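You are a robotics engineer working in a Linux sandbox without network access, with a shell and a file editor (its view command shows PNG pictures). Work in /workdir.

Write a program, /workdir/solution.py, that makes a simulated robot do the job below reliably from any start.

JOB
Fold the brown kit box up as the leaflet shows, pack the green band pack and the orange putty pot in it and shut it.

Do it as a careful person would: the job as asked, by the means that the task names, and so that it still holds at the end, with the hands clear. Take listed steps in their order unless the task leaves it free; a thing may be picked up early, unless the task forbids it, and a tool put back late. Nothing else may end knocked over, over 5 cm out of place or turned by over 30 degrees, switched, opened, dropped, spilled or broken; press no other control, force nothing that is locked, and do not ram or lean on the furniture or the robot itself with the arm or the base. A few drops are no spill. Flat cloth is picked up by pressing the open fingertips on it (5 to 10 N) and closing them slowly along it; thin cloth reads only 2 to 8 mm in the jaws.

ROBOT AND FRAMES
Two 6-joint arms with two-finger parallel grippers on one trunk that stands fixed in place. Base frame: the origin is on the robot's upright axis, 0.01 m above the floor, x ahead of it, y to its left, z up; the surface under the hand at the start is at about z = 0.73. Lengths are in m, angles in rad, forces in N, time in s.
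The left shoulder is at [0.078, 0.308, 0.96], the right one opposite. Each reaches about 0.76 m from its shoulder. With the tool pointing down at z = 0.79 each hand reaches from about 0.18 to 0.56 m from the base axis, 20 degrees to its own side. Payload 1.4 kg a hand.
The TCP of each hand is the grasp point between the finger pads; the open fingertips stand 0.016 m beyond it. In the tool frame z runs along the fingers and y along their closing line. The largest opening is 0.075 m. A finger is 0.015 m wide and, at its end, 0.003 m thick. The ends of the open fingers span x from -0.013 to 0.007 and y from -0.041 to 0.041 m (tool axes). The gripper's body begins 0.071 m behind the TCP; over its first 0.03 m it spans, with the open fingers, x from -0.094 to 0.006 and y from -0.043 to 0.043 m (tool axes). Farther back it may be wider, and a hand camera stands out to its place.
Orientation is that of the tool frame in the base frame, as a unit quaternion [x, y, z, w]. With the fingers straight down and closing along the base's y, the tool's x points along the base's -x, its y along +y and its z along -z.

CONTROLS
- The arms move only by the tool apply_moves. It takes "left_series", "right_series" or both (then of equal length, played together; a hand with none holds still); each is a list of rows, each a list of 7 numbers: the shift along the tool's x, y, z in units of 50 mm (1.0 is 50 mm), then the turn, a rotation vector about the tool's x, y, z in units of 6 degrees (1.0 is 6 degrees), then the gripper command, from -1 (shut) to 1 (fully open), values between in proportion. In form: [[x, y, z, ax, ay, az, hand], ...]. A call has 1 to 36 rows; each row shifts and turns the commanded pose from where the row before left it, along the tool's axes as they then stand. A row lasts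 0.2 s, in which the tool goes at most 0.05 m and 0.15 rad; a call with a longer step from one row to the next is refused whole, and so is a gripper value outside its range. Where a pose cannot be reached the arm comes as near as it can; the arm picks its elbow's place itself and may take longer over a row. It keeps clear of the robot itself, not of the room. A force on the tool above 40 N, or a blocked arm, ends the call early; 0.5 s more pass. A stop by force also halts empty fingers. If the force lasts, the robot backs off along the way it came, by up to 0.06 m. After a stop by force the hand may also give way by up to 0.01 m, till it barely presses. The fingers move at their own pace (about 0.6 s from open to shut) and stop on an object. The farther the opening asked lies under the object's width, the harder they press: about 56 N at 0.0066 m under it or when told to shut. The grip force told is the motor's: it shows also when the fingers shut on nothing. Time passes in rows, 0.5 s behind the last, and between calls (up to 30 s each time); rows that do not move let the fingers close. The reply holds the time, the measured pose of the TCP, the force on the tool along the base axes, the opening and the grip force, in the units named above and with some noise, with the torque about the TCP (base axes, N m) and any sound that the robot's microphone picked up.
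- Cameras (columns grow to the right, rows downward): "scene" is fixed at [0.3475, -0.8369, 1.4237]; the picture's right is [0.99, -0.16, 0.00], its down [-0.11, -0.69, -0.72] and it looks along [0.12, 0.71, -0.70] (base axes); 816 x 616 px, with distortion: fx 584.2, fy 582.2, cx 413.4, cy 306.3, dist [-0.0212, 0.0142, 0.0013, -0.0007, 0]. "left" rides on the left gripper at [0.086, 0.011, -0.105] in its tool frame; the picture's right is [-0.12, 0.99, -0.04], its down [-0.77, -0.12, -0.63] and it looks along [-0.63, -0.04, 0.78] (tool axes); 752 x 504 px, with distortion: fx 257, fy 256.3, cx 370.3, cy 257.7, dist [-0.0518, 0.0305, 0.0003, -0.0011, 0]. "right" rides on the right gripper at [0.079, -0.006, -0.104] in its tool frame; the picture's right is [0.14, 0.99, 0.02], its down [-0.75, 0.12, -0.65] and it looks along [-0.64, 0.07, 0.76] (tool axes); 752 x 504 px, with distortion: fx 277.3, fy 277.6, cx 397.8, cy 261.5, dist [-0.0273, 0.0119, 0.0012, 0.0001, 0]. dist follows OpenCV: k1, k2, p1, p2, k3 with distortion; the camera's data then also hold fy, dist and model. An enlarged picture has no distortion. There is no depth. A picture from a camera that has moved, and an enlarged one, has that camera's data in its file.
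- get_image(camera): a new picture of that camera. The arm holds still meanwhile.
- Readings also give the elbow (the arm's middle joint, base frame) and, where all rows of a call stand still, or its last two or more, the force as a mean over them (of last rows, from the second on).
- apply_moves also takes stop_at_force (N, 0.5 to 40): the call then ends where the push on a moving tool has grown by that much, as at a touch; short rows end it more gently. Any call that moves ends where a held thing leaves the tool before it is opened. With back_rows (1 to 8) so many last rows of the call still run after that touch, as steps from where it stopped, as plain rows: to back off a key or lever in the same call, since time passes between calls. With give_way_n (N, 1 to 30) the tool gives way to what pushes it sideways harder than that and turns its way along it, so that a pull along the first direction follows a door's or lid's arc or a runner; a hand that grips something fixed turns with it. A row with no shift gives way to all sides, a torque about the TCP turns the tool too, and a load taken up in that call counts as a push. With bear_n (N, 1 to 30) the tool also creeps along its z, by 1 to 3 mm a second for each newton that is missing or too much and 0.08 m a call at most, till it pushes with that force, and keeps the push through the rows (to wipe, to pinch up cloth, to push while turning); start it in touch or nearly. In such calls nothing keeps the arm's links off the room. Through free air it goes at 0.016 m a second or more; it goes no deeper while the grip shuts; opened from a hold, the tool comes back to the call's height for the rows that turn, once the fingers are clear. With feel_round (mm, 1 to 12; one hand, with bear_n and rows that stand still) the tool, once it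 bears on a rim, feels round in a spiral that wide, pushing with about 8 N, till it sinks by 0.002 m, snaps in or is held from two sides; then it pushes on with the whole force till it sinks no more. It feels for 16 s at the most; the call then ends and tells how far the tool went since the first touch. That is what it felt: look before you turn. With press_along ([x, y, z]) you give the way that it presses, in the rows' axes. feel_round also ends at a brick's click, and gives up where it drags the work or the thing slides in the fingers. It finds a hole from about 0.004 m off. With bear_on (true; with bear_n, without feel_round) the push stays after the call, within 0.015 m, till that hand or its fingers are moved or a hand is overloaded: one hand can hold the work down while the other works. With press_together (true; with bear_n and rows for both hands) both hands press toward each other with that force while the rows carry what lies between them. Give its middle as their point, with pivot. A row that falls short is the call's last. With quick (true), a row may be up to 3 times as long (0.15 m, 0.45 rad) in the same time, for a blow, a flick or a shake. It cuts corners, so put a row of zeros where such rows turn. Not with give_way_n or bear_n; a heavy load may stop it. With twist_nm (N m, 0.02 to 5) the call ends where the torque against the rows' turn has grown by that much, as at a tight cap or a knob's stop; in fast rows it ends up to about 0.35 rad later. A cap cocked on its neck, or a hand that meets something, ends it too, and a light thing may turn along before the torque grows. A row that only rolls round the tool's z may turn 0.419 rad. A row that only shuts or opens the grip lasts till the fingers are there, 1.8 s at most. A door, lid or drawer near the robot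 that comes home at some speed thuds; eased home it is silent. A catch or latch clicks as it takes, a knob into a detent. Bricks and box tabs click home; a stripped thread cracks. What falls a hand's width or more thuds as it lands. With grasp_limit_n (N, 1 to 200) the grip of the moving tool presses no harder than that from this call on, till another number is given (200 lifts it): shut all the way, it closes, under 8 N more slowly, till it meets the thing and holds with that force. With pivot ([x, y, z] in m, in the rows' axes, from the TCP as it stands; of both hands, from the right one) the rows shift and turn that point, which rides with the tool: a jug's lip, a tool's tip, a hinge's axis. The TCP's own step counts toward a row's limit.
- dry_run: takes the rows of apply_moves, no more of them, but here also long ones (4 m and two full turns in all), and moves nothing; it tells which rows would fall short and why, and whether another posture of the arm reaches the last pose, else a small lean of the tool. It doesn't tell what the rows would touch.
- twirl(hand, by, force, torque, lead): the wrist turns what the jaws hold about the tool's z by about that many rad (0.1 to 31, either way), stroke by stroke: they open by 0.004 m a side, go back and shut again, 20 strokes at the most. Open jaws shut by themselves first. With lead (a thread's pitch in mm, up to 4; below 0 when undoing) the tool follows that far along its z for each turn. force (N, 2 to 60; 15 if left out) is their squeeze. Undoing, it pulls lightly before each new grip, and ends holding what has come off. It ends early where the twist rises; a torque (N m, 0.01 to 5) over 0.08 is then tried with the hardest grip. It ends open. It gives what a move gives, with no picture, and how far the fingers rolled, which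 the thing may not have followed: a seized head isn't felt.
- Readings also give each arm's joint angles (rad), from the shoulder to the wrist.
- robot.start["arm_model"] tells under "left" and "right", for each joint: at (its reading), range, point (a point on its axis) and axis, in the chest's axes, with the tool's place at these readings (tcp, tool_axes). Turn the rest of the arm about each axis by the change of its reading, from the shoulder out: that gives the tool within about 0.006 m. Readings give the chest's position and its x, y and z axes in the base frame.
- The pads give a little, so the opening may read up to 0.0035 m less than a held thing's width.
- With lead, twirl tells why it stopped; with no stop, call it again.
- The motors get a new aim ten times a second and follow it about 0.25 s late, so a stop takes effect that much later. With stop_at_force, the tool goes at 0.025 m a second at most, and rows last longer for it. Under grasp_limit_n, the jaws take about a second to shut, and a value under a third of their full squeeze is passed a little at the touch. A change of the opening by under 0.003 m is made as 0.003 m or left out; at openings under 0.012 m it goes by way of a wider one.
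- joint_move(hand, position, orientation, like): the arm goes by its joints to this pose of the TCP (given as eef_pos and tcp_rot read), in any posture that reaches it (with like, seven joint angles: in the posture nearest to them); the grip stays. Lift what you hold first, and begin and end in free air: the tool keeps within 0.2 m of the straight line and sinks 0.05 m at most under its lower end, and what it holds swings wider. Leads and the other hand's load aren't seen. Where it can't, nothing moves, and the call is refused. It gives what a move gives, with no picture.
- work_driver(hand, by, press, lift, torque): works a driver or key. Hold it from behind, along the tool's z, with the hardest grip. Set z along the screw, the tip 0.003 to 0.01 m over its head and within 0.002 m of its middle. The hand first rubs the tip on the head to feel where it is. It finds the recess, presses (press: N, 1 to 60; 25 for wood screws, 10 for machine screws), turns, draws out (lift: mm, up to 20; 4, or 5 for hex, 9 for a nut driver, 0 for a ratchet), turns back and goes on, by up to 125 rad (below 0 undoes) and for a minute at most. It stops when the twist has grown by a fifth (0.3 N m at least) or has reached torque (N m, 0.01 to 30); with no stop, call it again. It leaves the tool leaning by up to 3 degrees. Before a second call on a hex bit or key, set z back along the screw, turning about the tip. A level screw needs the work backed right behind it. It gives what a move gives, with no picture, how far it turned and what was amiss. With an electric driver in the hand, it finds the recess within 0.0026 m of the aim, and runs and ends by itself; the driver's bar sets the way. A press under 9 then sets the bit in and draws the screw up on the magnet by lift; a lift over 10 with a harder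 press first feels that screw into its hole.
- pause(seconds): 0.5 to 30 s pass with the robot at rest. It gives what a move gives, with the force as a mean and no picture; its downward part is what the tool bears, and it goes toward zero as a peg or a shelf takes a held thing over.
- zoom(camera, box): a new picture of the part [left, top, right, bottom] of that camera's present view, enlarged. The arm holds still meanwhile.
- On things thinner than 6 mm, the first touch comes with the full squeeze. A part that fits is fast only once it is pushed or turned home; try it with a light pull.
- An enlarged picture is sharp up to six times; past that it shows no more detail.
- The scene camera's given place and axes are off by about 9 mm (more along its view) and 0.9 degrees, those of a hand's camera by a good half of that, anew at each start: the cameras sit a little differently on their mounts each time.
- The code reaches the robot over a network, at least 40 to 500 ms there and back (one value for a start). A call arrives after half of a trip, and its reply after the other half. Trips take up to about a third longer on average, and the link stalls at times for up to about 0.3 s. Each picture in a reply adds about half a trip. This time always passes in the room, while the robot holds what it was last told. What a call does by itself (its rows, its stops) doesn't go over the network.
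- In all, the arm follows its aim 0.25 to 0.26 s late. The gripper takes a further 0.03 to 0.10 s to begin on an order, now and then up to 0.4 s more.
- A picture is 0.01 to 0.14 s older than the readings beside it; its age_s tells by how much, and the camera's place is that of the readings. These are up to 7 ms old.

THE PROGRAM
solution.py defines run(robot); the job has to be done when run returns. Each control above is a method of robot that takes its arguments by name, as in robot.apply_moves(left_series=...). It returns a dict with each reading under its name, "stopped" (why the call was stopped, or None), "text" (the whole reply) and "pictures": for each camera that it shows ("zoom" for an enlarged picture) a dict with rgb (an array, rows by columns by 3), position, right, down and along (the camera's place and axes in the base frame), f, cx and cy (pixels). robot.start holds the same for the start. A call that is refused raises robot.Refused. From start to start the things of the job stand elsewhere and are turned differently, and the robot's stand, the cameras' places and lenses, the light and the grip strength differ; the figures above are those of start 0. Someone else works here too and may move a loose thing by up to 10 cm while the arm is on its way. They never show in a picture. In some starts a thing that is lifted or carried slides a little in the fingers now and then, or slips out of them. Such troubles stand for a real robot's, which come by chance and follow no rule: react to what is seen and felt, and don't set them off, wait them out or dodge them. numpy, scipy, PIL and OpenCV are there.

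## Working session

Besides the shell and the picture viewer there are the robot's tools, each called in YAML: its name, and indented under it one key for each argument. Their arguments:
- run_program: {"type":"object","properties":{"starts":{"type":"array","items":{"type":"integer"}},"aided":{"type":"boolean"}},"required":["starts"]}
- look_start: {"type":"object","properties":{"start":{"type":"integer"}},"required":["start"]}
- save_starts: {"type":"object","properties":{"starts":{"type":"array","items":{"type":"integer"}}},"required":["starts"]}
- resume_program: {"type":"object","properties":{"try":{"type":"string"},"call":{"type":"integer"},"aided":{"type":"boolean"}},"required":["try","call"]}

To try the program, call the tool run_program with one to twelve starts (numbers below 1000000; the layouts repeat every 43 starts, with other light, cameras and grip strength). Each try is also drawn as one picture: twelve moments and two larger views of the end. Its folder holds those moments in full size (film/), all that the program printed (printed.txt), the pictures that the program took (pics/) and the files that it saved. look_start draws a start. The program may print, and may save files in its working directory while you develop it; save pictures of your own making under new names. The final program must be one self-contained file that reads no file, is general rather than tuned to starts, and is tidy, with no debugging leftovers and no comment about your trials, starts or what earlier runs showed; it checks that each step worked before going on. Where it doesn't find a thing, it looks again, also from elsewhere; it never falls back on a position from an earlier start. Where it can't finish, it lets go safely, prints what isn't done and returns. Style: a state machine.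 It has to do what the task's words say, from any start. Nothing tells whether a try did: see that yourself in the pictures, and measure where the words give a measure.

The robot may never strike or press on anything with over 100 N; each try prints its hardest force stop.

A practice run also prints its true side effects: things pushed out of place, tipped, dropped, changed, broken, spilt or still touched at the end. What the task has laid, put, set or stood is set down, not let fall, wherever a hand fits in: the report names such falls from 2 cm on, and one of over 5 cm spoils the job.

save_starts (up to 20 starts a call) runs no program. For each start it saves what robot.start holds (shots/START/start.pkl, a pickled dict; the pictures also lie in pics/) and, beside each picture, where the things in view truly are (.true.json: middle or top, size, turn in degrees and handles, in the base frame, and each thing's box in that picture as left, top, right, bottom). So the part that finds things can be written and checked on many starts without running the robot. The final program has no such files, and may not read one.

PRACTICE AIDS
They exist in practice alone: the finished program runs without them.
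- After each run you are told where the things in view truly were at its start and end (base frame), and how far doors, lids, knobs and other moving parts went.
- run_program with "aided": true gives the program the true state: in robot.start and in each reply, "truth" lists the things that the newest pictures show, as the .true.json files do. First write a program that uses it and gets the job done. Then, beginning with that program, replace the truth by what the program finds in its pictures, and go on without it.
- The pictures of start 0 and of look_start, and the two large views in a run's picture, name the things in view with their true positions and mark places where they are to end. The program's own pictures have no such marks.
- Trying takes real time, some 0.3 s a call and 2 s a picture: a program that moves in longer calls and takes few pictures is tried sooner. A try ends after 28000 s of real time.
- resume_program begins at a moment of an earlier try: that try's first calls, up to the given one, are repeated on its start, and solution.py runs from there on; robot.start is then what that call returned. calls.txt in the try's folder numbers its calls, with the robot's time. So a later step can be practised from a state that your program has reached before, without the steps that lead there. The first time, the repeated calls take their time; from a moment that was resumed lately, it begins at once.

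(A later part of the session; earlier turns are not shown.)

```bash
cd /workdir && cat src/h_skills.py exp/harness.py exp/e15.py exp/e16.py exp/e17.py fake.py
```

```text
# ----------------------------------------------------------------------------
# Handling card
# ----------------------------------------------------------------------------

PITCH = (-38, 38)
SIGNS = (1, -1)
PRISE_FORCE = 9.0
ELASTIC = 11.5


def off_line(stroke, hold):
    """The cost of the turning moment that a stroke's first push has about the holding fingers."""
    return abs((hold.spot - stroke.base.spot(0, stroke.along)) @ stroke.base.axis) * 0.025 * stroke.pushes


class Hands(Rig):
    """The ways in which the robot handles the box."""

    keep = 0.64

    def families(self, kind, given, choices, bounds, boxes=None):
        """The families of plans of a kind: one for each combination of the choices."""
        boxes = [self.belief.box] if boxes is None else boxes

        @functools.lru_cache
        def spaces(hand, touching):
            return [self.space(hand, touching, True, box) for box in boxes]

        def stands(plan):
            return ((space, *stand) for space in spaces(plan.hand, plan.touching) for stand in plan.stands(space.box))

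        return [(functools.partial(kind, *given, *choice), bounds, stands) for choice in itertools.product(*choices)]

    def holds(self, area, force, folds):
        """The ways to hold the box down within an area, given in mm, among them the present hold."""
        area, found = np.array(area) * MM, []
        for hand in HANDS:
            way = area.mean(1) - apply(inverse(self.belief.box), SHOULDER[hand])[:2]
            bearing = np.degrees(np.arctan2(way[1], way[0]))
            lean = -unit(way) * np.interp(np.linalg.norm(way), (0.42, 0.65), (0, 30))
            bounds = [*area, (bearing - 120, bearing + 120), *((mid - 35, mid + 35) for mid in lean)]
            found += self.families(Hold, (hand, force, folds), [], bounds)
        if self.hold and (np.abs(self.hold.spot[:2] - area.mean(1)) < np.ptp(area, axis=1) / 2 + MM).all():
            self.hold.cost, self.hold.force, self.hold.folds = -5 * MM, force, folds
            found += self.families(lambda: self.hold, (), [], [])
        return found

    def home_in(self, hand, place):
        """Brings a hand to a place that is given relative to the box, and looks till it is there."""
        for _ in range(3):
            pose, gap = place(self.belief.box)
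            self.travel(hand, pose, gap)
            self.look(hand)
            if np.linalg.norm(apply(place(self.belief.box)[0], TIP) - apply(pose, TIP)) < 6 * MM:
                return
        raise Trouble("the hand does not find its place over the box")

    def take_places(self, strokes, area, force, folds=()):
        """Chooses a stroke, holds the box down for it and brings the other hand over its start."""
        stroke, hold = roomiest(strokes, self.holds(area, force, folds), off_line)
        if hold is not self.hold:
            self.lift_off()
            self.hold_down(hold)
        self.home_in(stroke.hand, stroke.hover)
        return stroke

    def hold_down(self, hold):
        hand = hold.hand
        self.park(OTHER[hand])
        self.home_in(hand, hold.hover)
        self.land(hand, self.belief.box @ hold.local)
        self.felt_height(hand, hold.tip, hold.height)
        self.hold, hold.pose = hold, self.belief.box @ hold.local
        self.move(hand, [self.brace(0 * Z)], 0.01)
        self.where(hand)
        self.belief.loosen_box(3 * MM, 1)

    def brace(self, push):
        """The holding hand's command against a push that is given in the box's frame."""
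        hold = self.hold
        force = -0.7 * self.belief.box[:3, :3] @ (push * [1, 1, 0]) - hold.force * Z
        return pressing(hold.hand, hold.pose, force, hold.tip)

    def lift_off(self):
        if self.hold:
            hand, self.hold = self.hold.hand, None
            self.move(hand, [self.pose(hand), shifted(self.pose(hand), 0.04 * Z)], 0.015)
            self.belief.loosen_box(4 * MM, 1.5)

    def lower(self, stroke):
        """Brings the fingers down beside the card."""
        hand, box = stroke.hand, self.belief.box
        trim = self.settle(hand, stroke.hover(box)[0])
        self.move(hand, [shifted(stroke.hover(box, up)[0], trim) for up in (0.03, 0)], 0.015, stop_at_force=GUARD)
        if self.lag(hand)[2] > 6 * MM:
            raise Trouble("the fingers came down on the card")

    def work(self, stroke, stages, step=0.012):
        """Runs a stroke through these angles and forces, with the holding hand bracing against it."""
        box, rows = self.belief.box, []
        for angle, force in stages:
            rows.append({stroke.hand: stroke.command(box, angle, force),
                         self.hold.hand: self.brace(stroke.station(angle)[3] * force)})
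        self.move_together(rows, step)

    def drive(self, stroke, angle, goal, force):
        """Takes a stroke on to the goal, pushing harder as long as the finger falls behind."""
        hand, most = stroke.hand, 2.5 * force + 1
        for _ in range(int((goal - angle) / 6) + 6):
            aim = min(angle + 16, goal)
            self.work(stroke, [((angle + aim) / 2, force), (aim, force)])
            angle, miss = stroke.progress(self.belief.box, self.pose(hand), self.gap(hand), aim)
            log('drive', round(aim), round(angle), round(force, 1), round(miss * 1000))
            if VERB: ang(self,hand)
            if angle > goal - 3 or miss > 0.4 * stroke.radius:
                break
            force = np.clip(force + 150 * stroke.radius * np.radians(aim - angle), 0, most)
        return angle, force

    def ease_off(self, stroke, angle, force, rest):
        """Lets the crease set, follows the card back to where it rests, and lifts the hand."""
        self.call("pause", seconds=4)
        self.where(stroke.hand);ang(self,stroke.hand)
        self.work(stroke, [(angle + (rest - angle) * share, min(force, 3) * (1 - share))
                           for share in np.linspace(0.1, 1, 7)], 0.02)
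        self.move(stroke.hand, [stroke.clear(self.belief.box, rest, 10 * MM, up) for up in (0, 0.04)], 0.02)
        self.belief.loosen_box(4 * MM, 2)

    def pushes(self, kind, stages, hinges, keys, depth=0.0):
        panel = PANELS[hinges[-1]]
        edge = [(p - panel.hinge) @ panel.axis for p in panel.outline
                if (p - panel.hinge) @ panel.outward > panel.length - MM]
        along = (-0.015, 0.015) if hinges == FRONT else (min(edge) + 18 * MM, max(edge) - 18 * MM)
        return self.families(kind, (stages, hinges, keys, depth), [HANDS, SIGNS], [PITCH, along, (0.055 if hinges == BACK else AJAR, OPEN)])

    def prise(self, hinges, keys, spots, force=PRISE_FORCE, peak=42):
        stages = [(angle, force) for angle in np.linspace(0, peak, 7)]
        stroke = self.take_places(self.pushes(Prise, stages[::6], hinges, keys), spots, 18 if hinges == BACK else 24)
        hand, belief = stroke.hand, self.belief
        self.land(hand, stroke.clear(belief.box, 0, 7 * MM)[0])
        tip = stroke.tip(stroke.gap)
        self.felt_height(hand, tip, -HALF_CARD)
        rows, inward = [], -stroke.base.outward
        for back, push in ((7 * MM, 0), (-PLAY, 3), (-PLAY, force + 1)):
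            pose = stroke.clear(belief.box, 0, back)[0]
            rows.append({hand: pressing(hand, pose, belief.box[:3, :3] @ (push * inward - 3.5 * Z), tip),
                         OTHER[hand]: self.brace(push * inward)})
        self.move_together(rows, 0.01)
        self.where(hand)
        self.work(stroke, stages[1:], 0.025)
        self.ease_off(stroke, *stages[-1], peak * 0.36)
        for name, angle in stroke.angles(peak * 0.36).items():
            belief.expect(name, angle, 6)
        self.look(hand)

    def push(self, hinges, keys, spots, peak, force=7.5):
        belief = self.belief
        start = sum(belief.angles[name] for name in hinges)
        panel = PANELS[hinges[-1]]
        depth = apply(panel_frame(hinges[-1], belief.angles), panel.spot(panel.length))[2] - 2 * MM
        stages = [(start, force), (max(start, 90), 4), (peak, 4)]
        stroke = self.take_places(self.pushes(Push, stages, hinges, keys, depth), spots, 24)
        self.lower(stroke)
        if start < 60:
            self.work(stroke, [(angle, np.interp(angle, (25, 60), (force, force * 0.6)))
                               for angle in np.linspace(start, 60, 8)])
        self.where(stroke.hand);ang(self,stroke.hand)
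        angle, force = self.drive(stroke, max(start, 60), peak, force * 0.45)
        rests = {name: max(value - ELASTIC, 0) * self.keep for name, value in stroke.angles(angle).items()}
        self.ease_off(stroke, angle, force, sum(rests.values()))
        for name, value in rests.items():
            belief.expect(name, value, 8)
        self.look(stroke.hand)

    def tuck(self, ear, spots, peak):
        belief, side = self.belief, PANELS[ear].parent
        start = belief.angles[ear]
        stages = [(start, 1), (max(start, 45), 2), (95, 1.5), (peak, 1.5)]
        strokes = self.families(Tuck, (stages, ear, belief.angles[side]), [HANDS], [(-30, 25), (-9, -2), (-20, 30)])
        stroke = self.take_places(strokes, spots, 18)
        self.lower(stroke)
        self.work(stroke, [(angle, 1.5) for angle in np.linspace(start, 50, 8)], 0.012)
        self.where(stroke.hand);ang(self,stroke.hand)
        angle, force = self.drive(stroke, 50, peak, 1.2)
        rest = (angle - ELASTIC) * self.keep
        self.ease_off(stroke, angle, force, rest)
        belief.expect(ear, rest, 8)
        belief.expect(side, belief.angles[side], 4)
        self.look(stroke.hand)

    def roll(self, spots):
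        """Rolls the inner wall over the ears, and keeps it there till its tabs have clicked."""
        belief = self.belief
        clasp, chock = roomiest(
            self.families(Clasp, ("left",), [SIGNS], [(-20, 20), (-0.025, 0.025)]),
            self.families(Chock, ("right", 15), [], [(-0.065, 0.065), (-180, 180), (-35, 35), (-45, -10)]), lambda *_: 0)
        now = [belief.angles[name] for name in FRONT]
        keys, start = [now, (74, 40, 15), (84, 48, 20), (88, 50, 42), (88, 45, 82), (90, 55, 125)], sum(now)
        given = [(start, 1), (150, 3), (185, 3), (270, 0)], keys, clasp.hand, clasp.flip, clasp.pitch, clasp.along
        stroke = self.take_places(self.families(Roll, given, [], [(-16, -8)]), spots, 18)
        hand, box = stroke.hand, belief.box
        self.lower(stroke)
        self.work(stroke, [(angle, np.interp(angle, (start, 150), (1, 3))) for angle in np.linspace(start, 150, 9)])
        self.where(hand);ang(self,hand)
        for most in (14, 18, 22, 25):
            angle, force = 150, 4
            while angle < 240 and force < most:
                aim = angle + 12
                self.work(stroke, [(aim, force)], 0.008)
                angle, miss = stroke.progress(box, shifted(self.pose(hand), 0.35 * MM * force * Z), self.gap(hand), aim)
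                log('drive', aim, angle, round(force, 1), round(miss * 1000))
                force = max(force + 0.3 * (aim - angle - 3), 1)
            ang(self, hand)
            if angle >= 240:
                break
            self.work(stroke, [(angle, 3), (170, 1), (155, 0), (155, 0)], 0.008)
            self.where(hand);ang(self,hand)
        for name, value in ROLLED.items():
            belief.expect(name, value, 2)
        self.move_together([{hand: (clasp.pose(box), 0.012), OTHER[hand]: self.brace(0 * Z)}], 0.008, grasp_limit_n=16)
        self.move(hand, [SHUT, SHUT])
        self.where(hand);ang(self,hand)
        self.clinch(clasp, chock)

    def bear_down(self, hand, pose, forces):
        self.move(hand, [pressing(hand, shifted(pose, -0.2 * MM * force * Z), -force * Z) for force in forces], 0.008)

    def clinch(self, clasp, chock):
        """One hand keeps the foot of the inner wall in while the other presses the tabs into their slots."""
        belief, hand, other = self.belief, clasp.hand, chock.hand
        self.lift_off()
        self.home_in(other, chock.hover)
        self.land(other, belief.box @ chock.local)
        onward = belief.box[:3, 1]
        seat = shifted(belief.box @ chock.local, (chock.slack + PLAY) * onward)
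        seating = [pressing(other, seat, 3 * onward - down * Z, chock.tip) for down in (2, 2, chock.force)]
        self.move(other, seating, 0.006)
        self.move(hand, [0.03, 0.03, clasp.pose(belief.box, 0.055)], 0.02, grasp_limit_n=200)
        belief.loosen_box(4 * MM, 2)
        press, _ = roomiest(self.families(Press, (hand, 27), [], [(-0.05, 0.05), (-180, 180), (-30, 30), (-10, 35)]),
                            self.families(lambda: chock, (), [], []), lambda *_: 0)
        self.home_in(hand, press.hover)
        pose = belief.box @ press.local
        pose = shifted(pose, self.settle(hand, shifted(pose, 9 * MM * Z)))
        self.heard = ""
        for _ in range(4):
            self.bear_down(hand, pose, (3, 12, 20, press.force))
            ang(self, hand)
            eased = self.pose(other)
            self.move(other, [eased, shifted(eased, 6 * MM * Z - 8 * MM * onward)], 0.005)
            if "click" in self.heard:
                break
            self.bear_down(hand, pose, (8,))
            self.move(other, seating, 0.006)
        self.move(hand, [pose, press.hover(belief.box)], 0.012)
        self.move(other, [shifted(chock.hover(belief.box)[0], -5 * MM * onward)], 0.012)
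        for name in (*FRONT, *FRONT_EARS, "near", "far"):
            belief.expect(name, 89.5, 0.5)
        belief.loosen_box(5 * MM, 2)
        self.look(hand)

    def shift(self, walls, goal):
        """Slides the box to another place by one of its upright walls."""
        belief = self.belief
        self.lift_off()
        grip, = roomiest(self.families(Grip, (), [walls, HANDS, SIGNS], [PITCH, (-0.04, 0.04)], [belief.box, goal]))
        hand = grip.hand
        self.park(OTHER[hand])
        self.home_in(hand, grip.hover)
        box = belief.box
        self.move(hand, [grip.pose(box, 6 * MM, 0.04), grip.pose(box, 6 * MM), (grip.pose(box), SHUT), SHUT],
                  0.015, grasp_limit_n=30)
        self.where(hand)
        self.move(hand, [grip.pose(blend(box, goal, share), 0, 2 * MM) for share in np.linspace(0, 1, 6)]
                  + [grip.pose(goal), (grip.pose(goal, 6 * MM), AJAR), AJAR, grip.pose(goal, 6 * MM, 0.06)], 0.012)
        belief.expect_box(*goal[:2, 3], np.degrees(rotvec(goal[:3, :3])[2]), 6 * MM, 3)
        self.look(hand, "scene")

    def viewpoint(self, hand, target, turn, sway, height):
        peer, = roomiest(self.families(Peer, (hand, target, turn, sway, height), [], [(-0.05, 0.15), (5, 38), (0, 0.08)]))
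        return peer.pose

    def calibrate(self, hand):
        self.park(OTHER[hand])
        views = []
        for spot, turn, sway, height in (((0, 0, 0), 70, 15, 0.16), ((0.04, 0, 0), 0, 0, 0.19),
                                         ((0.06, 0.04, 0), -70, -15, 0.1)):
            self.travel(hand, self.viewpoint(hand, apply(self.belief.box, spot), turn, sway, height), OPEN)
            views.append(self.picture(hand))
        find_fingertips(self.belief, hand, views)
        for view in views:
            fit_box(self.belief, [view])


import pickle, os, time, traceback, copy, base64
np.set_printoptions(precision=1,suppress=True,linewidth=200)
VERB=1;SHOW=None
_log=open('log.txt','w');_N=[0];_T={}
def log(*a): print(f'#{_N[0]}',*a,file=_log,flush=True)
_NAMES={'right side':'near','left side':'far','back wall':'back','front wall':'front','wall top':'rim','inner wall':'inner','lid':'lid','lid flap':'flap','right lid wing':'near wing','left lid wing':'far wing','right back ear':'near back ear','left back ear':'far back ear','right front ear':'near front ear','left front ear':'far front ear','brown kit box':'B'}
def _short(n): return ''.join(w[0] for w in n.split()) if ' ' in n else n
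_S={}
def _new(n,v):
    if abs(_S.get(n,0)-v)>2: _S[n]=v;return True
def _truth(r):
    T={}
    for t in r.get('truth') or []:
        n=t['name'].replace('brown kit box ','');T[_NAMES.get(n,n)]=t
    return T
_call=Rig.call
def call(self,control,**a):
    r=_call(self,control,**a);_N[0]+=1
    if control in('get_image','zoom'): _T.update(_truth(r))
    elif control!='dry_run':
        ex=[l for l in r['text'].split('\n') if not l.startswith(('left_','right_','time_s','chest','left joints','right joints'))]
        if ex or r['stopped']: log('TEXT',r['stopped'],ex)
    return r
Rig.call=call
def where(self,*hands):
    if not VERB or self.opening[hands[0]]==0 and self.gap(hands[0])<.001: return
    Bi=inverse(self.belief.box)
    for h in hands: log(f't{self.reply["time_s"]}',h,'tip',apply(Bi@self.pose(h),TIP)*1000,'lag',Bi[:3,:3]@self.lag(h)*1000,'F',Bi[:3,:3]@self.reply[h+'_ft_force'],'gap',round(self.gap(h)*1000,1),self.reply[h+'_gripper_force'],'tilt',np.degrees((Bi@self.pose(h))[:2,2]*-1))
Rig.where=where
def _vget(self):
    d={k:v for k,v in self.__dict__.items() if k not in('smooth','debug','rgb','hidden')}
    d['jpg']=cv2.imencode('.jpg',self.rgb,[cv2.IMWRITE_JPEG_QUALITY,96,cv2.IMWRITE_JPEG_SAMPLING_FACTOR,cv2.IMWRITE_JPEG_SAMPLING_FACTOR_444])[1];d['hid']=cv2.imencode('.png',self.hidden)[1];return d
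def _vset(d):
    v=View.__new__(View);d=dict(d);v.rgb=cv2.imdecode(d.pop('jpg'),1);v.hidden=cv2.imdecode(d.pop('hid'),0);v.__dict__.update(d);v.smooth=cv2.GaussianBlur(v.rgb.astype(np.float32),(0,0),0.8)+8;return v
_fit=fit_box
def fit_box(belief,views,*a,**k):
    pickle.dump(dict(belief=copy.deepcopy(belief.__dict__),views=[_vget(v) for v in views],truth=dict(_T),a=a,k=k),open(f'fit{_N[0]:03d}.pkl','wb'))
    out=_fit(belief,views,*a,**k);A=belief.angles
    s=' '.join(f"{_short(n)}={A[n]:.0f}"+(f"~{belief.doubt(n):.0f}" if belief.doubt(n)>2 else '')+(f"/{_T[n]['now']:.0f}" if n in _T else '') for n in HINGES if _new(n,_T.get(n,{}).get('now',A[n])) or n in _T and abs(A[n]-_T[n]['now'])>3)
    b=_T.get('B')
    log('fit',' '.join(f'{v.name[0]}{m:.0f}/{t:.0f}' for v,(m,t) in zip(views,out)),'box',(belief.box[:3,3]*1000).round(0),f'{belief.yaw:.1f}',*(['d',((belief.box[:3,3]-b['centre'])*1000).round(0),round((belief.yaw-b['yaw'])%360-180),f"tilt{b['tilt']}" if b['tilt'] else ''] if b else []),s)
    _T.clear()
    return out
class _P(pickle.Pickler):
    def persistent_id(s,o):
        if o is _ROBOT[0]: return ('robot',)
        if isinstance(o,View): return ('view',_vget(o))
        if isinstance(o,type) and globals().get(o.__name__) is o and o.__module__==__name__: return ('cls',o.__name__)
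class _U(pickle.Unpickler):
    def persistent_load(s,p): return _ROBOT[0] if p[0]=='robot' else _vset(p[1]) if p[0]=='view' else globals()[p[1]]
_ROBOT=[None]
def save(obj,tag=''):
    with open(f'ck{_N[0]:03d}.pkl','wb') as f: _P(f).dump((obj,_N[0]))
    log('CHECKPOINT',tag)
def restore(robot,path):
    _ROBOT[0]=robot;obj,_N[0]=_U(open('/workdir/runs/'+path,'rb')).load();return obj
def peek(rig,*names):
    """a fit that starts from the true angles"""
    views=[rig.picture(n) for n in names or ['scene']]
    for n in HINGES:
        if n in _T and abs(_T[n]['now']-rig.belief.angles[n])>1: rig.belief.expect(n,_T[n]['now'],1)
    rig.belief.loosen_box(.004,1.5);fit_box(rig.belief,views)
def run(robot):
    _ROBOT[0]=robot
    try: main(robot)
    except Exception: log(traceback.format_exc())
def ang(g,*cams):
    for c in cams: g.call('get_image',camera=c)
    s=' '.join(f"{_short(n)}={_T[n]['now']:.1f}" for n in HINGES if n in _T and _new(n,_T[n]['now']));_T.clear();log(f't{g.reply["time_s"]}',s)
YI=[.103,.11,.12,.222,.085,.21,.125,.195,.14,.12,.125,.153,.175,.14,.085,.195,.13,.16,.18,.17]
CEN=[[0.387, -0.178], [0.369, -0.184], [0.436, -0.22], [0.425, -0.093], [0.43, -0.198], [0.433, -0.054], [0.45, -0.13], [0.295, -0.149], [0.279, -0.178], [0.403, -0.193], [0.431, -0.194], [0.347, -0.08], [0.48, -0.078], [0.397, -0.136], [0.313, -0.18], [0.433, -0.085], [0.294, -0.101], [0.291, -0.082], [0.348, -0.077], [0.326, -0.054]]
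def seed(robot):
    g=Hands(robot);T=_truth(robot.start);t=T['B'];b=g.belief
    b.expect_box(*t['centre'][:2],t['yaw']%360-180,.01,2);b.mean[2]=.74
    fit_box(b,[g.picture('scene')])
    fy=apply(b.box,[[.085,.19,0],[-.085,.19,0]])[:,1].max();by=apply(b.box,[0,-.333,0])[1]
    g.yi=fy=YI[int(np.argmin([np.hypot(*(np.array(c)-t['centre'][:2])) for c in CEN]))]
    g.obstacles['left']=(block((0,1),(fy+.005,1),(0,g.table+.125)),(-.02,0));g.obstacles['right']=(block((.2,1),(-1,by),(0,g.table+.13)),(-.02,0))
    for h in HANDS: g.calibrate(h)
    return g
Rig.look=peek
Rig.hold=None
def fine(g,cam,*names):
    g.call('get_image',camera=cam);log('A',*(f"{_short(n)}={_T[n]['now']:.1f}" for n in names or FRONT+('near','far') if n in _T));_T.clear()
FLOOR=((-65,65),(-65,65))
KEYS=[(0,0,0),(5,20,15),(10,42,20),(30,43,20),(65,44,20),(90,50,22)]
def steps(g):
    S=[]
    for s in('far','near'):
        S+=[lambda s=s:g.prise((s,),[(0,),(180,)],FLOOR),lambda s=s:g.push((s,),[(0,),(180,)],FLOOR,142)]
    S.append(lambda:g.shift(['near','far'],frame(spin(Z,12),(.385,g.yi-.25,g.belief.box[2,3]))))
    wide=((-76,76),(-200,170))
    for e in('far back ear','near back ear','far front ear','near front ear'): S.append(lambda e=e:g.tuck(e,wide,124))
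    sp=((-65,65),(-65,0))
    S+=[lambda:g.prise(FRONT,KEYS,sp,8,70),lambda:g.push(FRONT,KEYS,sp,140,6),lambda:g.roll(((-65,65),(-200,0)))]
    return S
def main(robot):
    g=seed(robot) if 'FAKE' in globals() or not CK else restore(robot,CK)
    for i,f in list(enumerate(steps(g)))[getattr(g,'step',0):]:
        globals()['VERB']=i>8
        f();g.step=i+1;save(g,g.step)
def main(robot):
    g=restore(robot,CK);g.park('left');h='right'
    def shot(tag):
        b0=copy.deepcopy(g.belief);v=g.picture(h);T=dict(_T);b=g.belief
        for k,s in zip(range(6),(.012,.012,.006,.03,.03,.03)): b.forget(k,b.mean[k],s)
        (m,t),=_fit(b,[v],10);rel=inverse(b.box)@b.camera(v)[0];g.belief=b0
        true=b0.box@rel@inverse(b0.mount[h]@twist(b0.values(h)));p=g.pose(h)
        log(tag,round(m/t,2),'q',np.degrees(solve_joints(h,g.read(h))[0]).round(0),'d',(apply(true,TIP)-apply(p,TIP))*1000,np.degrees(rotvec(true[:3,:3]@p[:3,:3].T)),'lag',g.lag(h)*1000,'M',np.array(g.reply[h+'_torque'])*10)
    P=lambda r,yaw,z=.07,lean=0:tip_pose(SHOULDER[h]*[1,1,0]+heading(25)*r+(g.table+z)*Z,attitude(yaw,205,lean))
    for yaw in(-75,25):
        g.travel(h,P(.3,yaw),.02)
        for r in(.3,.36,.42,.46,.48,.42,.36): g.move(h,[P(r-.04*(yaw>0),yaw)]);shot(f'y{yaw} r{r}')
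    for lean in(10,20,10,0,-10,-20,-10,0): g.move(h,[P(.33,25,.07,lean)]);shot(f'lean{lean}')
def main(robot):
    g=restore(robot,CK);h='left';o='right';b=g.belief;g.call('pause',seconds=.5);yy=b.box[:3,1]
    N=('back','lid','flap','near wing','far wing','near back ear')
    def swing(keys,depths,end):
        now=[b.angles[n] for n in BACK];st=sum(now)
        s=g.take_places(g.families(Swing,([(st,1.5),(90,1),(end,1)],[now]+keys,depths),[['right'],SIGNS],[PITCH,(-.05,.05),(-35,-15)]),((-55,55),(10,55)),18,dict(back=90,lid=38));g.lower(s);return s,st
    #g.prise(BACK,[(0,0),(3,14),(4,30)],RIDGE,7,34);save(g)
    s,st=swing([(8,30),(25,38),(90,35),(90,90)],(min(.025,.153*np.sin(np.radians(b.angles['lid']))-.005),.012),122)
    for a0,a1 in((st,25),(25,45),(45,65),(65,90),(90,122)):
        g.work(s,[(a,np.interp(a,(25,60),(2.5,.7))) for a in np.linspace(a0,a1,6)],.02);g.where(o);fine(g,'scene',*N)
    g.ease_off(s,122,.7,63);g.look('scene');save(g);assert b.angles['back']>35
    s,st=swing([(90,33),(90,90)],(.032,.022),125)
    g.work(s,[(a,.7) for a in np.linspace(st,125,10)],.02);g.where(o);fine(g,o,*N)
    g.lift_off();g.park(h);save(g)
    for a0,a1 in((125,140),(140,155),(155,165),(165,172),(172,180)):
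        g.move(o,[s.command(b.box,a,.7) for a in np.linspace(a0,a1,4)],.012);log(g.lag(o)*1000,g.bearing(o));fine(g,'scene',*N)
    g.move(o,[s.command(b.box,180,10)],.012);g.call('pause',seconds=4);log(g.lag(o)*1000,g.bearing(o));fine(g,o,*N)
    g.move(o,[s.clear(b.box,180,0,up) for up in(0,.06)],.012);fine(g,o,*N);g.park(o);g.call('pause',seconds=20);fine(g,'scene',*N)
"""offline kinematic stand-in: python3 fake.py starts... (uses solution.py); no physics, no vision"""
import os;os.environ["OMP_NUM_THREADS"]=os.environ["OPENBLAS_NUM_THREADS"]="1"
import sys,pickle,glob,json,os,time
import numpy as np
from scipy.spatial.transform import Rotation as Ro
def load(s):
    os.makedirs(f'/workdir/tmp/fake{s}',exist_ok=True);os.chdir(f'/workdir/tmp/fake{s}')
    G={'__name__':'sol'};exec(compile(open('/workdir/solution.py').read(),'/workdir/solution.py','exec'),G)
    st=pickle.load(open(f'/workdir/shots/{s}/start.pkl','rb'));T={}
    for f in glob.glob(f'/workdir/shots/{s}/pics/*.true.json'):
        d=json.load(open(f))
        for t in (d if isinstance(d,list) else d.get('things',d)): T[t['name']]=t
    st['truth']=list(T.values())
    class R:
        start=st;Refused=ValueError
        def __init__(s): s.r={k:v for k,v in st.items() if k!='truth'};s.r['text']='';s.r['stopped']=None;s.r['pictures']=dict(st['pictures'],zoom=st['pictures']['scene'])
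        def apply_moves(s,**a):
            s.r=dict(s.r)
            for h in('left','right'):
                rows=a.get(h+'_series',[])
                for row in rows:
                    assert np.linalg.norm(row[:3])<=1.001 and np.linalg.norm(row[3:6])*6<=8.6,row
                    q=Ro.from_quat(s.r[h+'_tcp_rot']);s.r[h+'_eef_pos']=s.r[h+'_eef_pos']+q.apply(row[:3])*.05
                    s.r[h+'_tcp_rot']=(q*Ro.from_rotvec(np.radians(row[3:6])*6)).as_quat();s.r[h+'_finger_gap']=(row[6]+1)/2*.075
                    if G['solve_joints'](h,G['frame'](Ro.from_quat(s.r[h+'_tcp_rot']).as_matrix(),s.r[h+'_eef_pos']))[1]<-.02: G['log']('FAKE SHORT',h,G['solve_joints'](h,G['frame'](Ro.from_quat(s.r[h+'_tcp_rot']).as_matrix(),s.r[h+'_eef_pos'])))
                if rows: n=len(rows)
            s.r['time_s']=round(s.r['time_s']+n*.2+1,1);return s.r
        def get_image(s,**a): return s.r
        zoom=pause=get_image
    G['fit_box']=lambda b,v,*a,**k:[(100,100)]*len(v);G['find_fingertips']=lambda *a:True;G['save']=lambda *a:0
    Rig=G['Rig'];Rig.picture=lambda s,n:s.scene
    Rig.land=lambda s,h,p,*a,**k:s.move(h,[p]);Rig.felt_height=lambda *a:0
    G['FAKE']=True
    if os.path.exists('/workdir/exp/fakehooks.py'): exec(compile(open('/workdir/exp/fakehooks.py').read(),'/workdir/exp/fakehooks.py','exec'),G)
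    return G,R()
def one(s):
    G,r=load(s);t=time.time();G['run'](r);G['_log'].close()
    L=open('log.txt').read().split('\n')
    rooms=[l.split()[2:4] for l in L if ' roomiest ' in l]
    out=f"{s} cpu{time.time()-t:.0f} t{r.r['time_s']:.0f} n{G['_N'][0]} short{sum('FAKE SHORT' in l for l in L)} "+' '.join(f'{float(x):.0f}/{c}' for x,c in rooms[6:])
    if any('Traceback' in l for l in L): out+='\n   '+' > '.join(l.split(', ')[-1][3:]+':'+l.split(', ')[-2][5:] for l in L if l.startswith('  File'))+' '+[l for l in L if l.strip()][-1]
    return out+"".join("\n   "+l for l in L if " WHY " in l)
if __name__=='__main__':
    from multiprocessing import Pool
    for o in Pool(2).imap(one,[int(a) for a in sys.argv[1:]] or range(20)): print(o,flush=True)
```

```bash
cd /workdir && ls runs | tail -8; ls runs/059_start0 | head -30; ls runs/059_start0/film; tail -3 runs/059_start0/calls.txt; cat tmp/p3.py; cat tmp/ck.py; cat exp/fakehooks.py; ./L 060; nproc; free -g
```

```text
054_start0
055_start0
056_start0
057_start0
058_start0
059_start0
060_start0
061_start0
calls.txt
ck607.pkl
ck637.pkl
ck647.pkl
film
film.png
fit585.pkl
fit595.pkl
fit607.pkl
fit611.pkl
fit619.pkl
fit637.pkl
fit639.pkl
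log.txt
pics
printed.txt
solution.py
00_949s.png
01_1002s.png
02_1024s.png
03_1028s.png
04_1031s.png
05_1034s.png
06_1071s.png
07_1072s.png
08_1074s.png
09_1078s.png
10_1114s.png
11_1114s.png
663 1093.4 s apply_moves
664 1114.0 s pause
665 1114.2 s get_image
import os;os.environ["OMP_NUM_THREADS"]=os.environ["OPENBLAS_NUM_THREADS"]="1"
exec(open('/workdir/tmp/ck.py').read().split("if __name__")[0])
def job(a):
    x,y,yaw=a
    g=restore(None,'040_start0/ck339.pkl');b=g.belief;b.expect_box(x,y,yaw,.001,.1)
    g.obstacles={'left':(block((0,1),(y+.255,1),(0,g.table+.125)),(-.02,0))}
    t=min((best_team(g.families(Clasp,('left',),[SIGNS],[(-20,20),(-.025,.025)]),g.families(Chock,('right',15),[],[(-.065,.065),(-180,180),(-35,35),(-45,-10)]),lambda *a:0,seed=s) for s in range(2)),key=cost_of)
    return f'{a} {t.room*1000:.0f}/{t.cost*1000:.0f} '+str([(round(o.room*1000),o.plan) for o in t.options])
from multiprocessing import Pool
for o in Pool(2).imap(job,[(.385,-.15,12),(.385,-.04,12),(.35,-.15,12),(.42,-.15,-10),(.385,-.15,30)]): print(o)
g=restore(None,'040_start0/ck339.pkl');print(apply(inverse(g.belief.box)@g.pose('left'),TIP)*1000,g.gap('left'),g.opening,g.reply['left_gripper_force'])
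import sys,os;os.chdir('/workdir/tmp')
G={'__name__':'sol'};exec(compile(open('/workdir/solution.py').read(),'/workdir/solution.py','exec'),G);globals().update({k:v for k,v in G.items() if k!='__name__'})
if __name__=='__main__':
  for a in sys.argv[1:]:
    g=restore(None,a);print(a,[(h,g.reply[h+'_ft_force'],g.lag(h)*1000) for h in HANDS],g.hold,g.hold and g.hold.force)
_gap=Rig.gap
Rig.gap=lambda s,h:max(_gap(s,h),.002)
/workdir/runs/060_start0
#608 roomiest 11.0 8 Swing right lid at1 f-1 p-1 l-32 g0 Hold left [-47 77] lean [-15 12] x [0.3 0.9]
#612 fit l135/145 box [374 -12 736] 3.1 d [-11 -2 4] 0 front=90/90 rim=88/88 inner=91/92 lid=14 flap=104 near=89/89 nfe=90/90 nbe=73/72 nw=95 far=89/89 ffe=90/90 fbe=72/72 fw=95
#620 fit r101/115 box [371 -13 737] 3.2 d [-13 -3 5] 0 
#625 A lid=22.3 flap=103.6 nw=95.3 fw=94.9
#627 A lid=31.9 flap=103.6 nw=95.3 fw=94.9
#629 A back=9.9 lid=49.7 flap=103.6 nw=95.3 fw=94.9
#631 A lid=74.2 flap=103.6 nw=95.3 fw=94.9 nbe=72.5
#632 TEXT None ['the left forearm leant on something, up to 10 N']
#633 A back=6.1 lid=105.6 flap=105.4 nw=104.2 fw=103.8 nbe=126.7
#634 TEXT None ['the left forearm leant on something, up to 5 N'] back=6.0 lid=105.6 nbe=126.7 nw=104.2 fbe=126.6 fw=104.2
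#636 TEXT None ['the left forearm leant on something, up to 5 N']
#638 fit s0/124 box [371 -13 737] 3.2 d [-9 -22 -41] -9 tilt35 fw=95
#638 CHECKPOINT 
#638 roomiest 12.5 1 Swing right lid at6 f-1 p-10 l-33 g0 Hold left [-47 77] lean [-15 12] x [0.3 0.9]
#640 fit r6/157 box [367 -14 737] 3.9 d [-12 -22 -41] -8 tilt35 
#644 TEXT None ['the left forearm leant on something, up to 20 N']
#645 A back=6.6 lid=106.0 nw=105.4 fw=105.3 nbe=127.3
#646 TEXT None ['the left forearm leant on something, up to 19 N']
#647 TEXT None ['the left forearm leant on something, up to 8 N']
#648 CHECKPOINT 
#649 [2.9 -3.9 3] 3.3
#650 A back=14.7 lid=61.7 nw=95.2 fw=94.7 nbe=76.9
#651 [3 1.2 14.7] 19.4
#652 A back=15.2 lid=67.4 nw=95.2 fw=94.7 nbe=77.0
#653 [9.3 4.7 24.6] 29.4
#654 A back=15.4 lid=74.6 nw=95.2 fw=94.7 nbe=77.1
#655 [-0.7 -1.7 2.6] 2.4
#656 A back=14.8 lid=70.9 nw=95.1 nbe=77.0
#657 [-0.4 -1.1 1.7] 2.8
#658 A back=14.8 lid=70.9 nw=95.1 nbe=77.0
#660 [-0.4 0.4 3] 1.4
#661 A back=14.8 lid=70.9 nw=95.1 nbe=77.0
#663 A back=14.8 lid=70.9 nw=95.1 fw=94.6 nbe=77.0
#666 A lid=70.9 flap=94.3 nw=95.1 fw=94.6 nbe=77.0

2
               total        used        free      shared  buff/cache   available
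Mem:               3           0           3           0           0           3
Swap:              0           0           0
```

View /workdir/runs/060_start0/film.png

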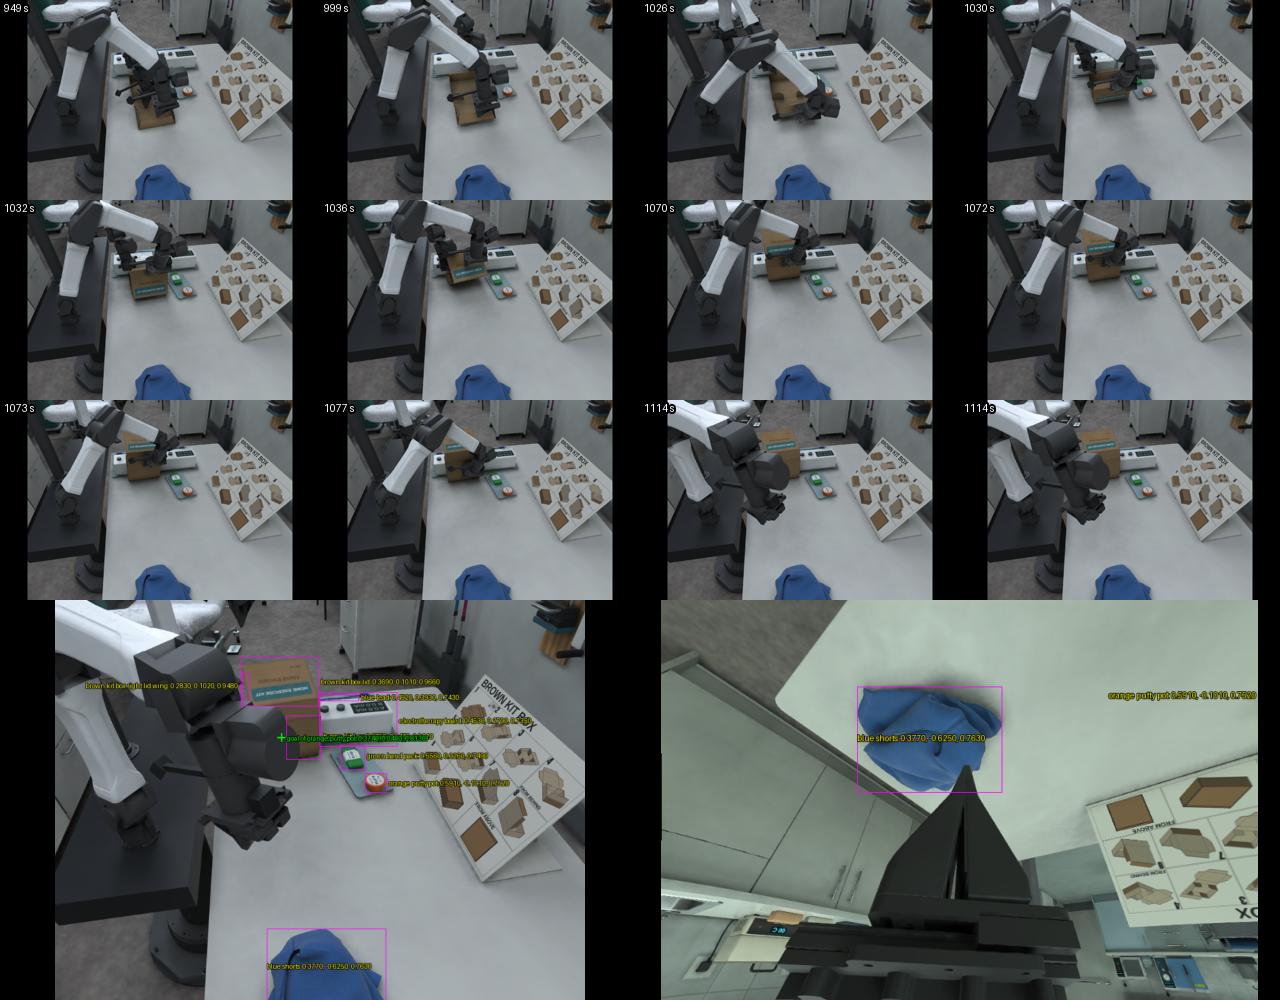

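View /workdir/start0/pics/000_scene.png

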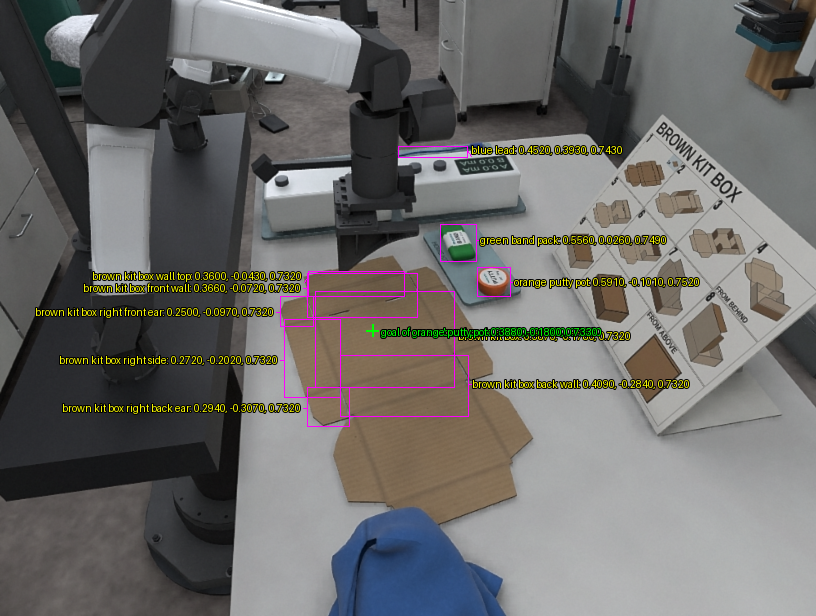

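```bash
cd /workdir && for r in 056 057 058; do ./L $r | cut -c1-200 | head -22; done; ./L 036 225 284 | cut -c1-220
```

```text
/workdir/runs/056_start0
#581 roomiest 18.7 -2 Prise right lid at5 f-1 p6 g42 Hold left [-5 77] lean [-3 -2] x [-0.4 0.9]
#585 fit l124/143 box [373 -8 736] 3.1 d [-11 -1 4] 0 front=90/90 rim=88/88 inner=91/92 flap=104 near=89/89 nfe=90/90 nbe=73/72 nw=95 far=89/89 ffe=90 fbe=72/72 fw=95
#595 fit r117/121 box [370 -9 736] 3.2 d [-14 -2 4] 0 
#600 t980.8 right tip [0.3 -274.3 0.6] lag [-0.7 -2.4 3.2] F [-3.8 -0.6 10.3] gap 42.2 0.0 tilt [-5.4 -6.3]
#601 t982.4 right tip [0.5 -266.3 1.6] lag [0.2 -20.9 -1.1] F [-1.7 -4.3 3.2] gap 42.2 1.1 tilt [-5.6 -6.4]
#603 t990.2 right tip [3.1 -183.1 159.6] lag [1.7 -1 -3.7] F [-0.5 -0.4 -2.6] gap 42.2 0.2 tilt [-5.7 -7.6] lid=4.7
#607 fit r120/131 box [370 -9 736] 3.0 d [-14 -1 4] 0 
#607 CHECKPOINT 
#607 roomiest 4.9 23 Swing right lid at37 f-1 p21 g42 Hold left [69 77] lean [13 9] x [0.1 1]
#611 fit l131/143 box [371 -8 736] 3.1 d [-13 0 4] 0 
#621 fit r153/161 box [370 -8 736] 3.4 d [-14 0 4] 0 
#624 TEXT stopped in row 3 (right hand): the force on the tool changed by as much as was asked; the commanded pose now lies on the row's line, as far along as the tool got ["stopped in row 3 (right ha
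#624 Traceback (most recent call last): >run:1687 >main:1713 >lower:1422 >move:986 >move_together:983
<run_path>.Trouble: a move was cut short


/workdir/runs/057_start0
#581 roomiest 18.6 -2 Prise right lid at8 f-1 p5 g42 Hold left [-8 77] lean [0 -1] x [0.5 0.9]
#585 fit l143/159 box [373 -8 736] 2.9 d [-11 -1 4] 0 front=90/90 rim=88/88 inner=91/92 flap=104 near=89/89 nfe=90/90 nbe=73/72 nw=95 far=89/89 ffe=90/90 fbe=72/72 fw=95
#595 fit r124/127 box [371 -8 736] 3.4 d [-13 -1 4] 0 
#600 t982.5 right tip [-3.4 -273.8 0.7] lag [-0.2 -2.8 3.4] F [-1.4 -0.3 10.2] gap 42.2 0.1 tilt [-4.5 -6.4]
#601 t984.4 right tip [-3 -264.3 1.3] lag [0.1 -25.1 -2.5] F [2.5 -9.2 6.5] gap 42.6 3.1 tilt [-4.5 -6.8]
#603 t992.2 right tip [0.7 -188.4 150.3] lag [1.7 -3.5 -4] F [1.1 -0.9 -1.6] gap 42.2 0.1 tilt [-4.8 -8.8] lid=7.8
#607 fit r122/133 box [370 -10 736] 3.1 d [-14 -2 4] 0 
#607 CHECKPOINT 
#607 Traceback (most recent call last): >run:1687 >main:1711
AssertionError


/workdir/runs/058_start0
#608 roomiest 2.6 42 Swing right lid at58 f-1 p8 g40 Hold left [70 77] lean [15 14] x [-0.1 1]
#612 fit l92/133 box [371 -20 736] 2.8 d [-13 -12 4] 0 front=90/90 rim=88/88 inner=91/92 lid=8 flap=104 near=89/89 nfe=90/90 nbe=73 nw=95 far=89/89 ffe=90/90 fbe=72/72 fw=95
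#614 fit l107/143 box [370 -10 736] 3.5 d [-14 -2 4] 0 
#616 fit l94/158 box [373 -8 736] 3.5 d [-11 -0 4] 1 
#625 fit r161/166 box [370 -8 736] 3.4 d [-14 0 4] 0 
#629 t1030.5 right tip [-58.9 -252.5 48.9] lag [-6.1 -23.5 -6.4] F [-2.8 -8 0.4] gap 39.5 4.0 tilt [-6 -6.1]
#630 A lid=19.5 flap=102.9 nw=95.3 fw=94.8
#631 t1032.6 right tip [-57.3 -219.7 101.9] lag [-6.1 -14.6 -5.3] F [-1.4 -4.6 0] gap 39.5 2.1 tilt [-6.6 -6.5]
#632 A lid=41.6 flap=99.0 nw=95.3 fw=94.8
#633 t1035.0 right tip [-55.1 -166.2 146.9] lag [-4 -2.8 -2.9] F [-2.8 -1.8 -2.8] gap 39.5 2.0 tilt [-7.3 -7.1]
#634 A lid=57.5 flap=73.6 nw=95.3 fw=94.8 nbe=72.5
#635 t1037.1 right tip [-50.8 -88.2 174] lag [-0.2 -4.5 -2.3] F [-4.1 -4.3 -1.2] gap 39.9 5.3 tilt [-8 -7.2]
#636 A lid=83.3 flap=42.6 nw=95.3 fw=94.8 nbe=72.5
#637 t1040.3 right tip [-57.6 -0.7 165.1] lag [-7.1 -13.8 -1.8] F [-4.4 -6.5 2.2] gap 39.5 3.3 tilt [-6.7 -5.2]
#638 A lid=91.8 flap=11.1 nw=107.9 fw=107.7 nbe=136.1
#639 t1045.2 right tip [-57.4 0.9 165.2] lag [-6.9 -12.2 -1.6] F [-2.7 -4.3 2] gap 39.5 3.0 tilt [-6.9 -5.4] lid=91.9 flap=10.7 nbe=136.3 nw=108.1 fbe=136.6 fw=107.9
#643 fit s85/143 box [368 2 736] -2.2 d [-10 0 4] 0 lid=48/48 flap=45/45 nbe=73 nw=96/95 fbe=72 fw=95/95
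#643 CHECKPOINT 
#643 WHY (np.float64(-7.8), [(-8, Swing right lid at13 f-1 p29 g0), (3, Hold left [70 77] lean [15 14] x [-0.1 1])])
#643 Traceback (most recent call last): >run:1687 >main:1719 >take_places:1388 >roomiest:893
<run_path>.Trouble: the hands have no room for the next step
/workdir/runs/036_start0
#225 fit r72/94 box [387 -149 733] 11.3 d [-13 -0 1] -1 nfe=77/77
#225 CHECKPOINT 9
#225 roomiest 17.2 1 Prise left inner at-15 f1 p1 g53 Hold right [-16 -14] lean [-7 -1] x [-0.9 0.4]
#229 fit r110/116 box [387 -152 734] 11.8 d [-13 -3 2] 0 
#238 fit l121/128 box [386 -148 734] 11.9 d [-14 1 2] 0 
#244 t449.1 left tip [-17.2 170.8 0.7] lag [0.1 1 5.1] F [1.1 -0.2 9.3] gap 52.1 0.1 tilt [1.2 6.8]
#245 t451.6 left tip [-15.4 158.2 2.5] lag [-17.2 55 -15.1] F [-4.2 17.2 3.6] gap 53.2 6.9 tilt [1.1 7.6]
#247 t458.3 left tip [-5 101.8 59.6] lag [-0.2 3.3 1.5] F [-2.5 4.3 0.9] gap 52.1 0.1 tilt [-1.5 13.1] rim=13.5 inner=4.3
#251 fit l113/123 box [384 -146 734] 11.7 d [-16 3 2] 0 
#251 CHECKPOINT 10
#251 roomiest 10.4 12 Push left inner at-2 f1 p-9 g47 Hold right [-1 -65] lean [-24 -12] x [-0.9 0]
#255 fit r107/126 box [386 -152 735] 12.3 d [-14 -3 3] 0 
#257 fit r109/125 box [385 -153 735] 11.9 d [-15 -4 3] 0 
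#264 fit l109/134 box [385 -149 735] 11.6 d [-15 -0 3] 0 
#268 t499.2 left tip [7.7 130.3 46] lag [-2.7 18.7 -5] F [-2.8 7.5 2.1] gap 47.5 1.6 tilt [-9.9 8.4] front=4.2 rim=43.2 inner=20.8
#270 drive 76 80 2.7 4 front=13.7 rim=49.4 | 96 101 2.3 4 front=34.0 inner=18.7 | 117 119 1.8 4 front=53.9 rim=45.7 inner=16.4 | 135 137 1.6 5 front=69.9 near=73.7 nfe=82.7 ffe=83.0 | 140 141 1.4 5 front=73.3
#280 t511.4 left tip [8 39.6 87.2] lag [2.4 3.4 3.3] F [-2.3 9.2 1.6] gap 47.1 0.9 tilt [-10 7.8] 
#284 fit l115/123 box [385 -150 735] 11.7 d [-15 -0 3] 0 front=40/40 rim=25/25 inner=8/8 nfe=77/77 ffe=82/81
#284 CHECKPOINT 11
#284 roomiest 10.3 -1 Roll left inner at-1 f1 p-1 g0 Hold right [-1 -65] lean [-24 -12] x [-0.9 0]
```

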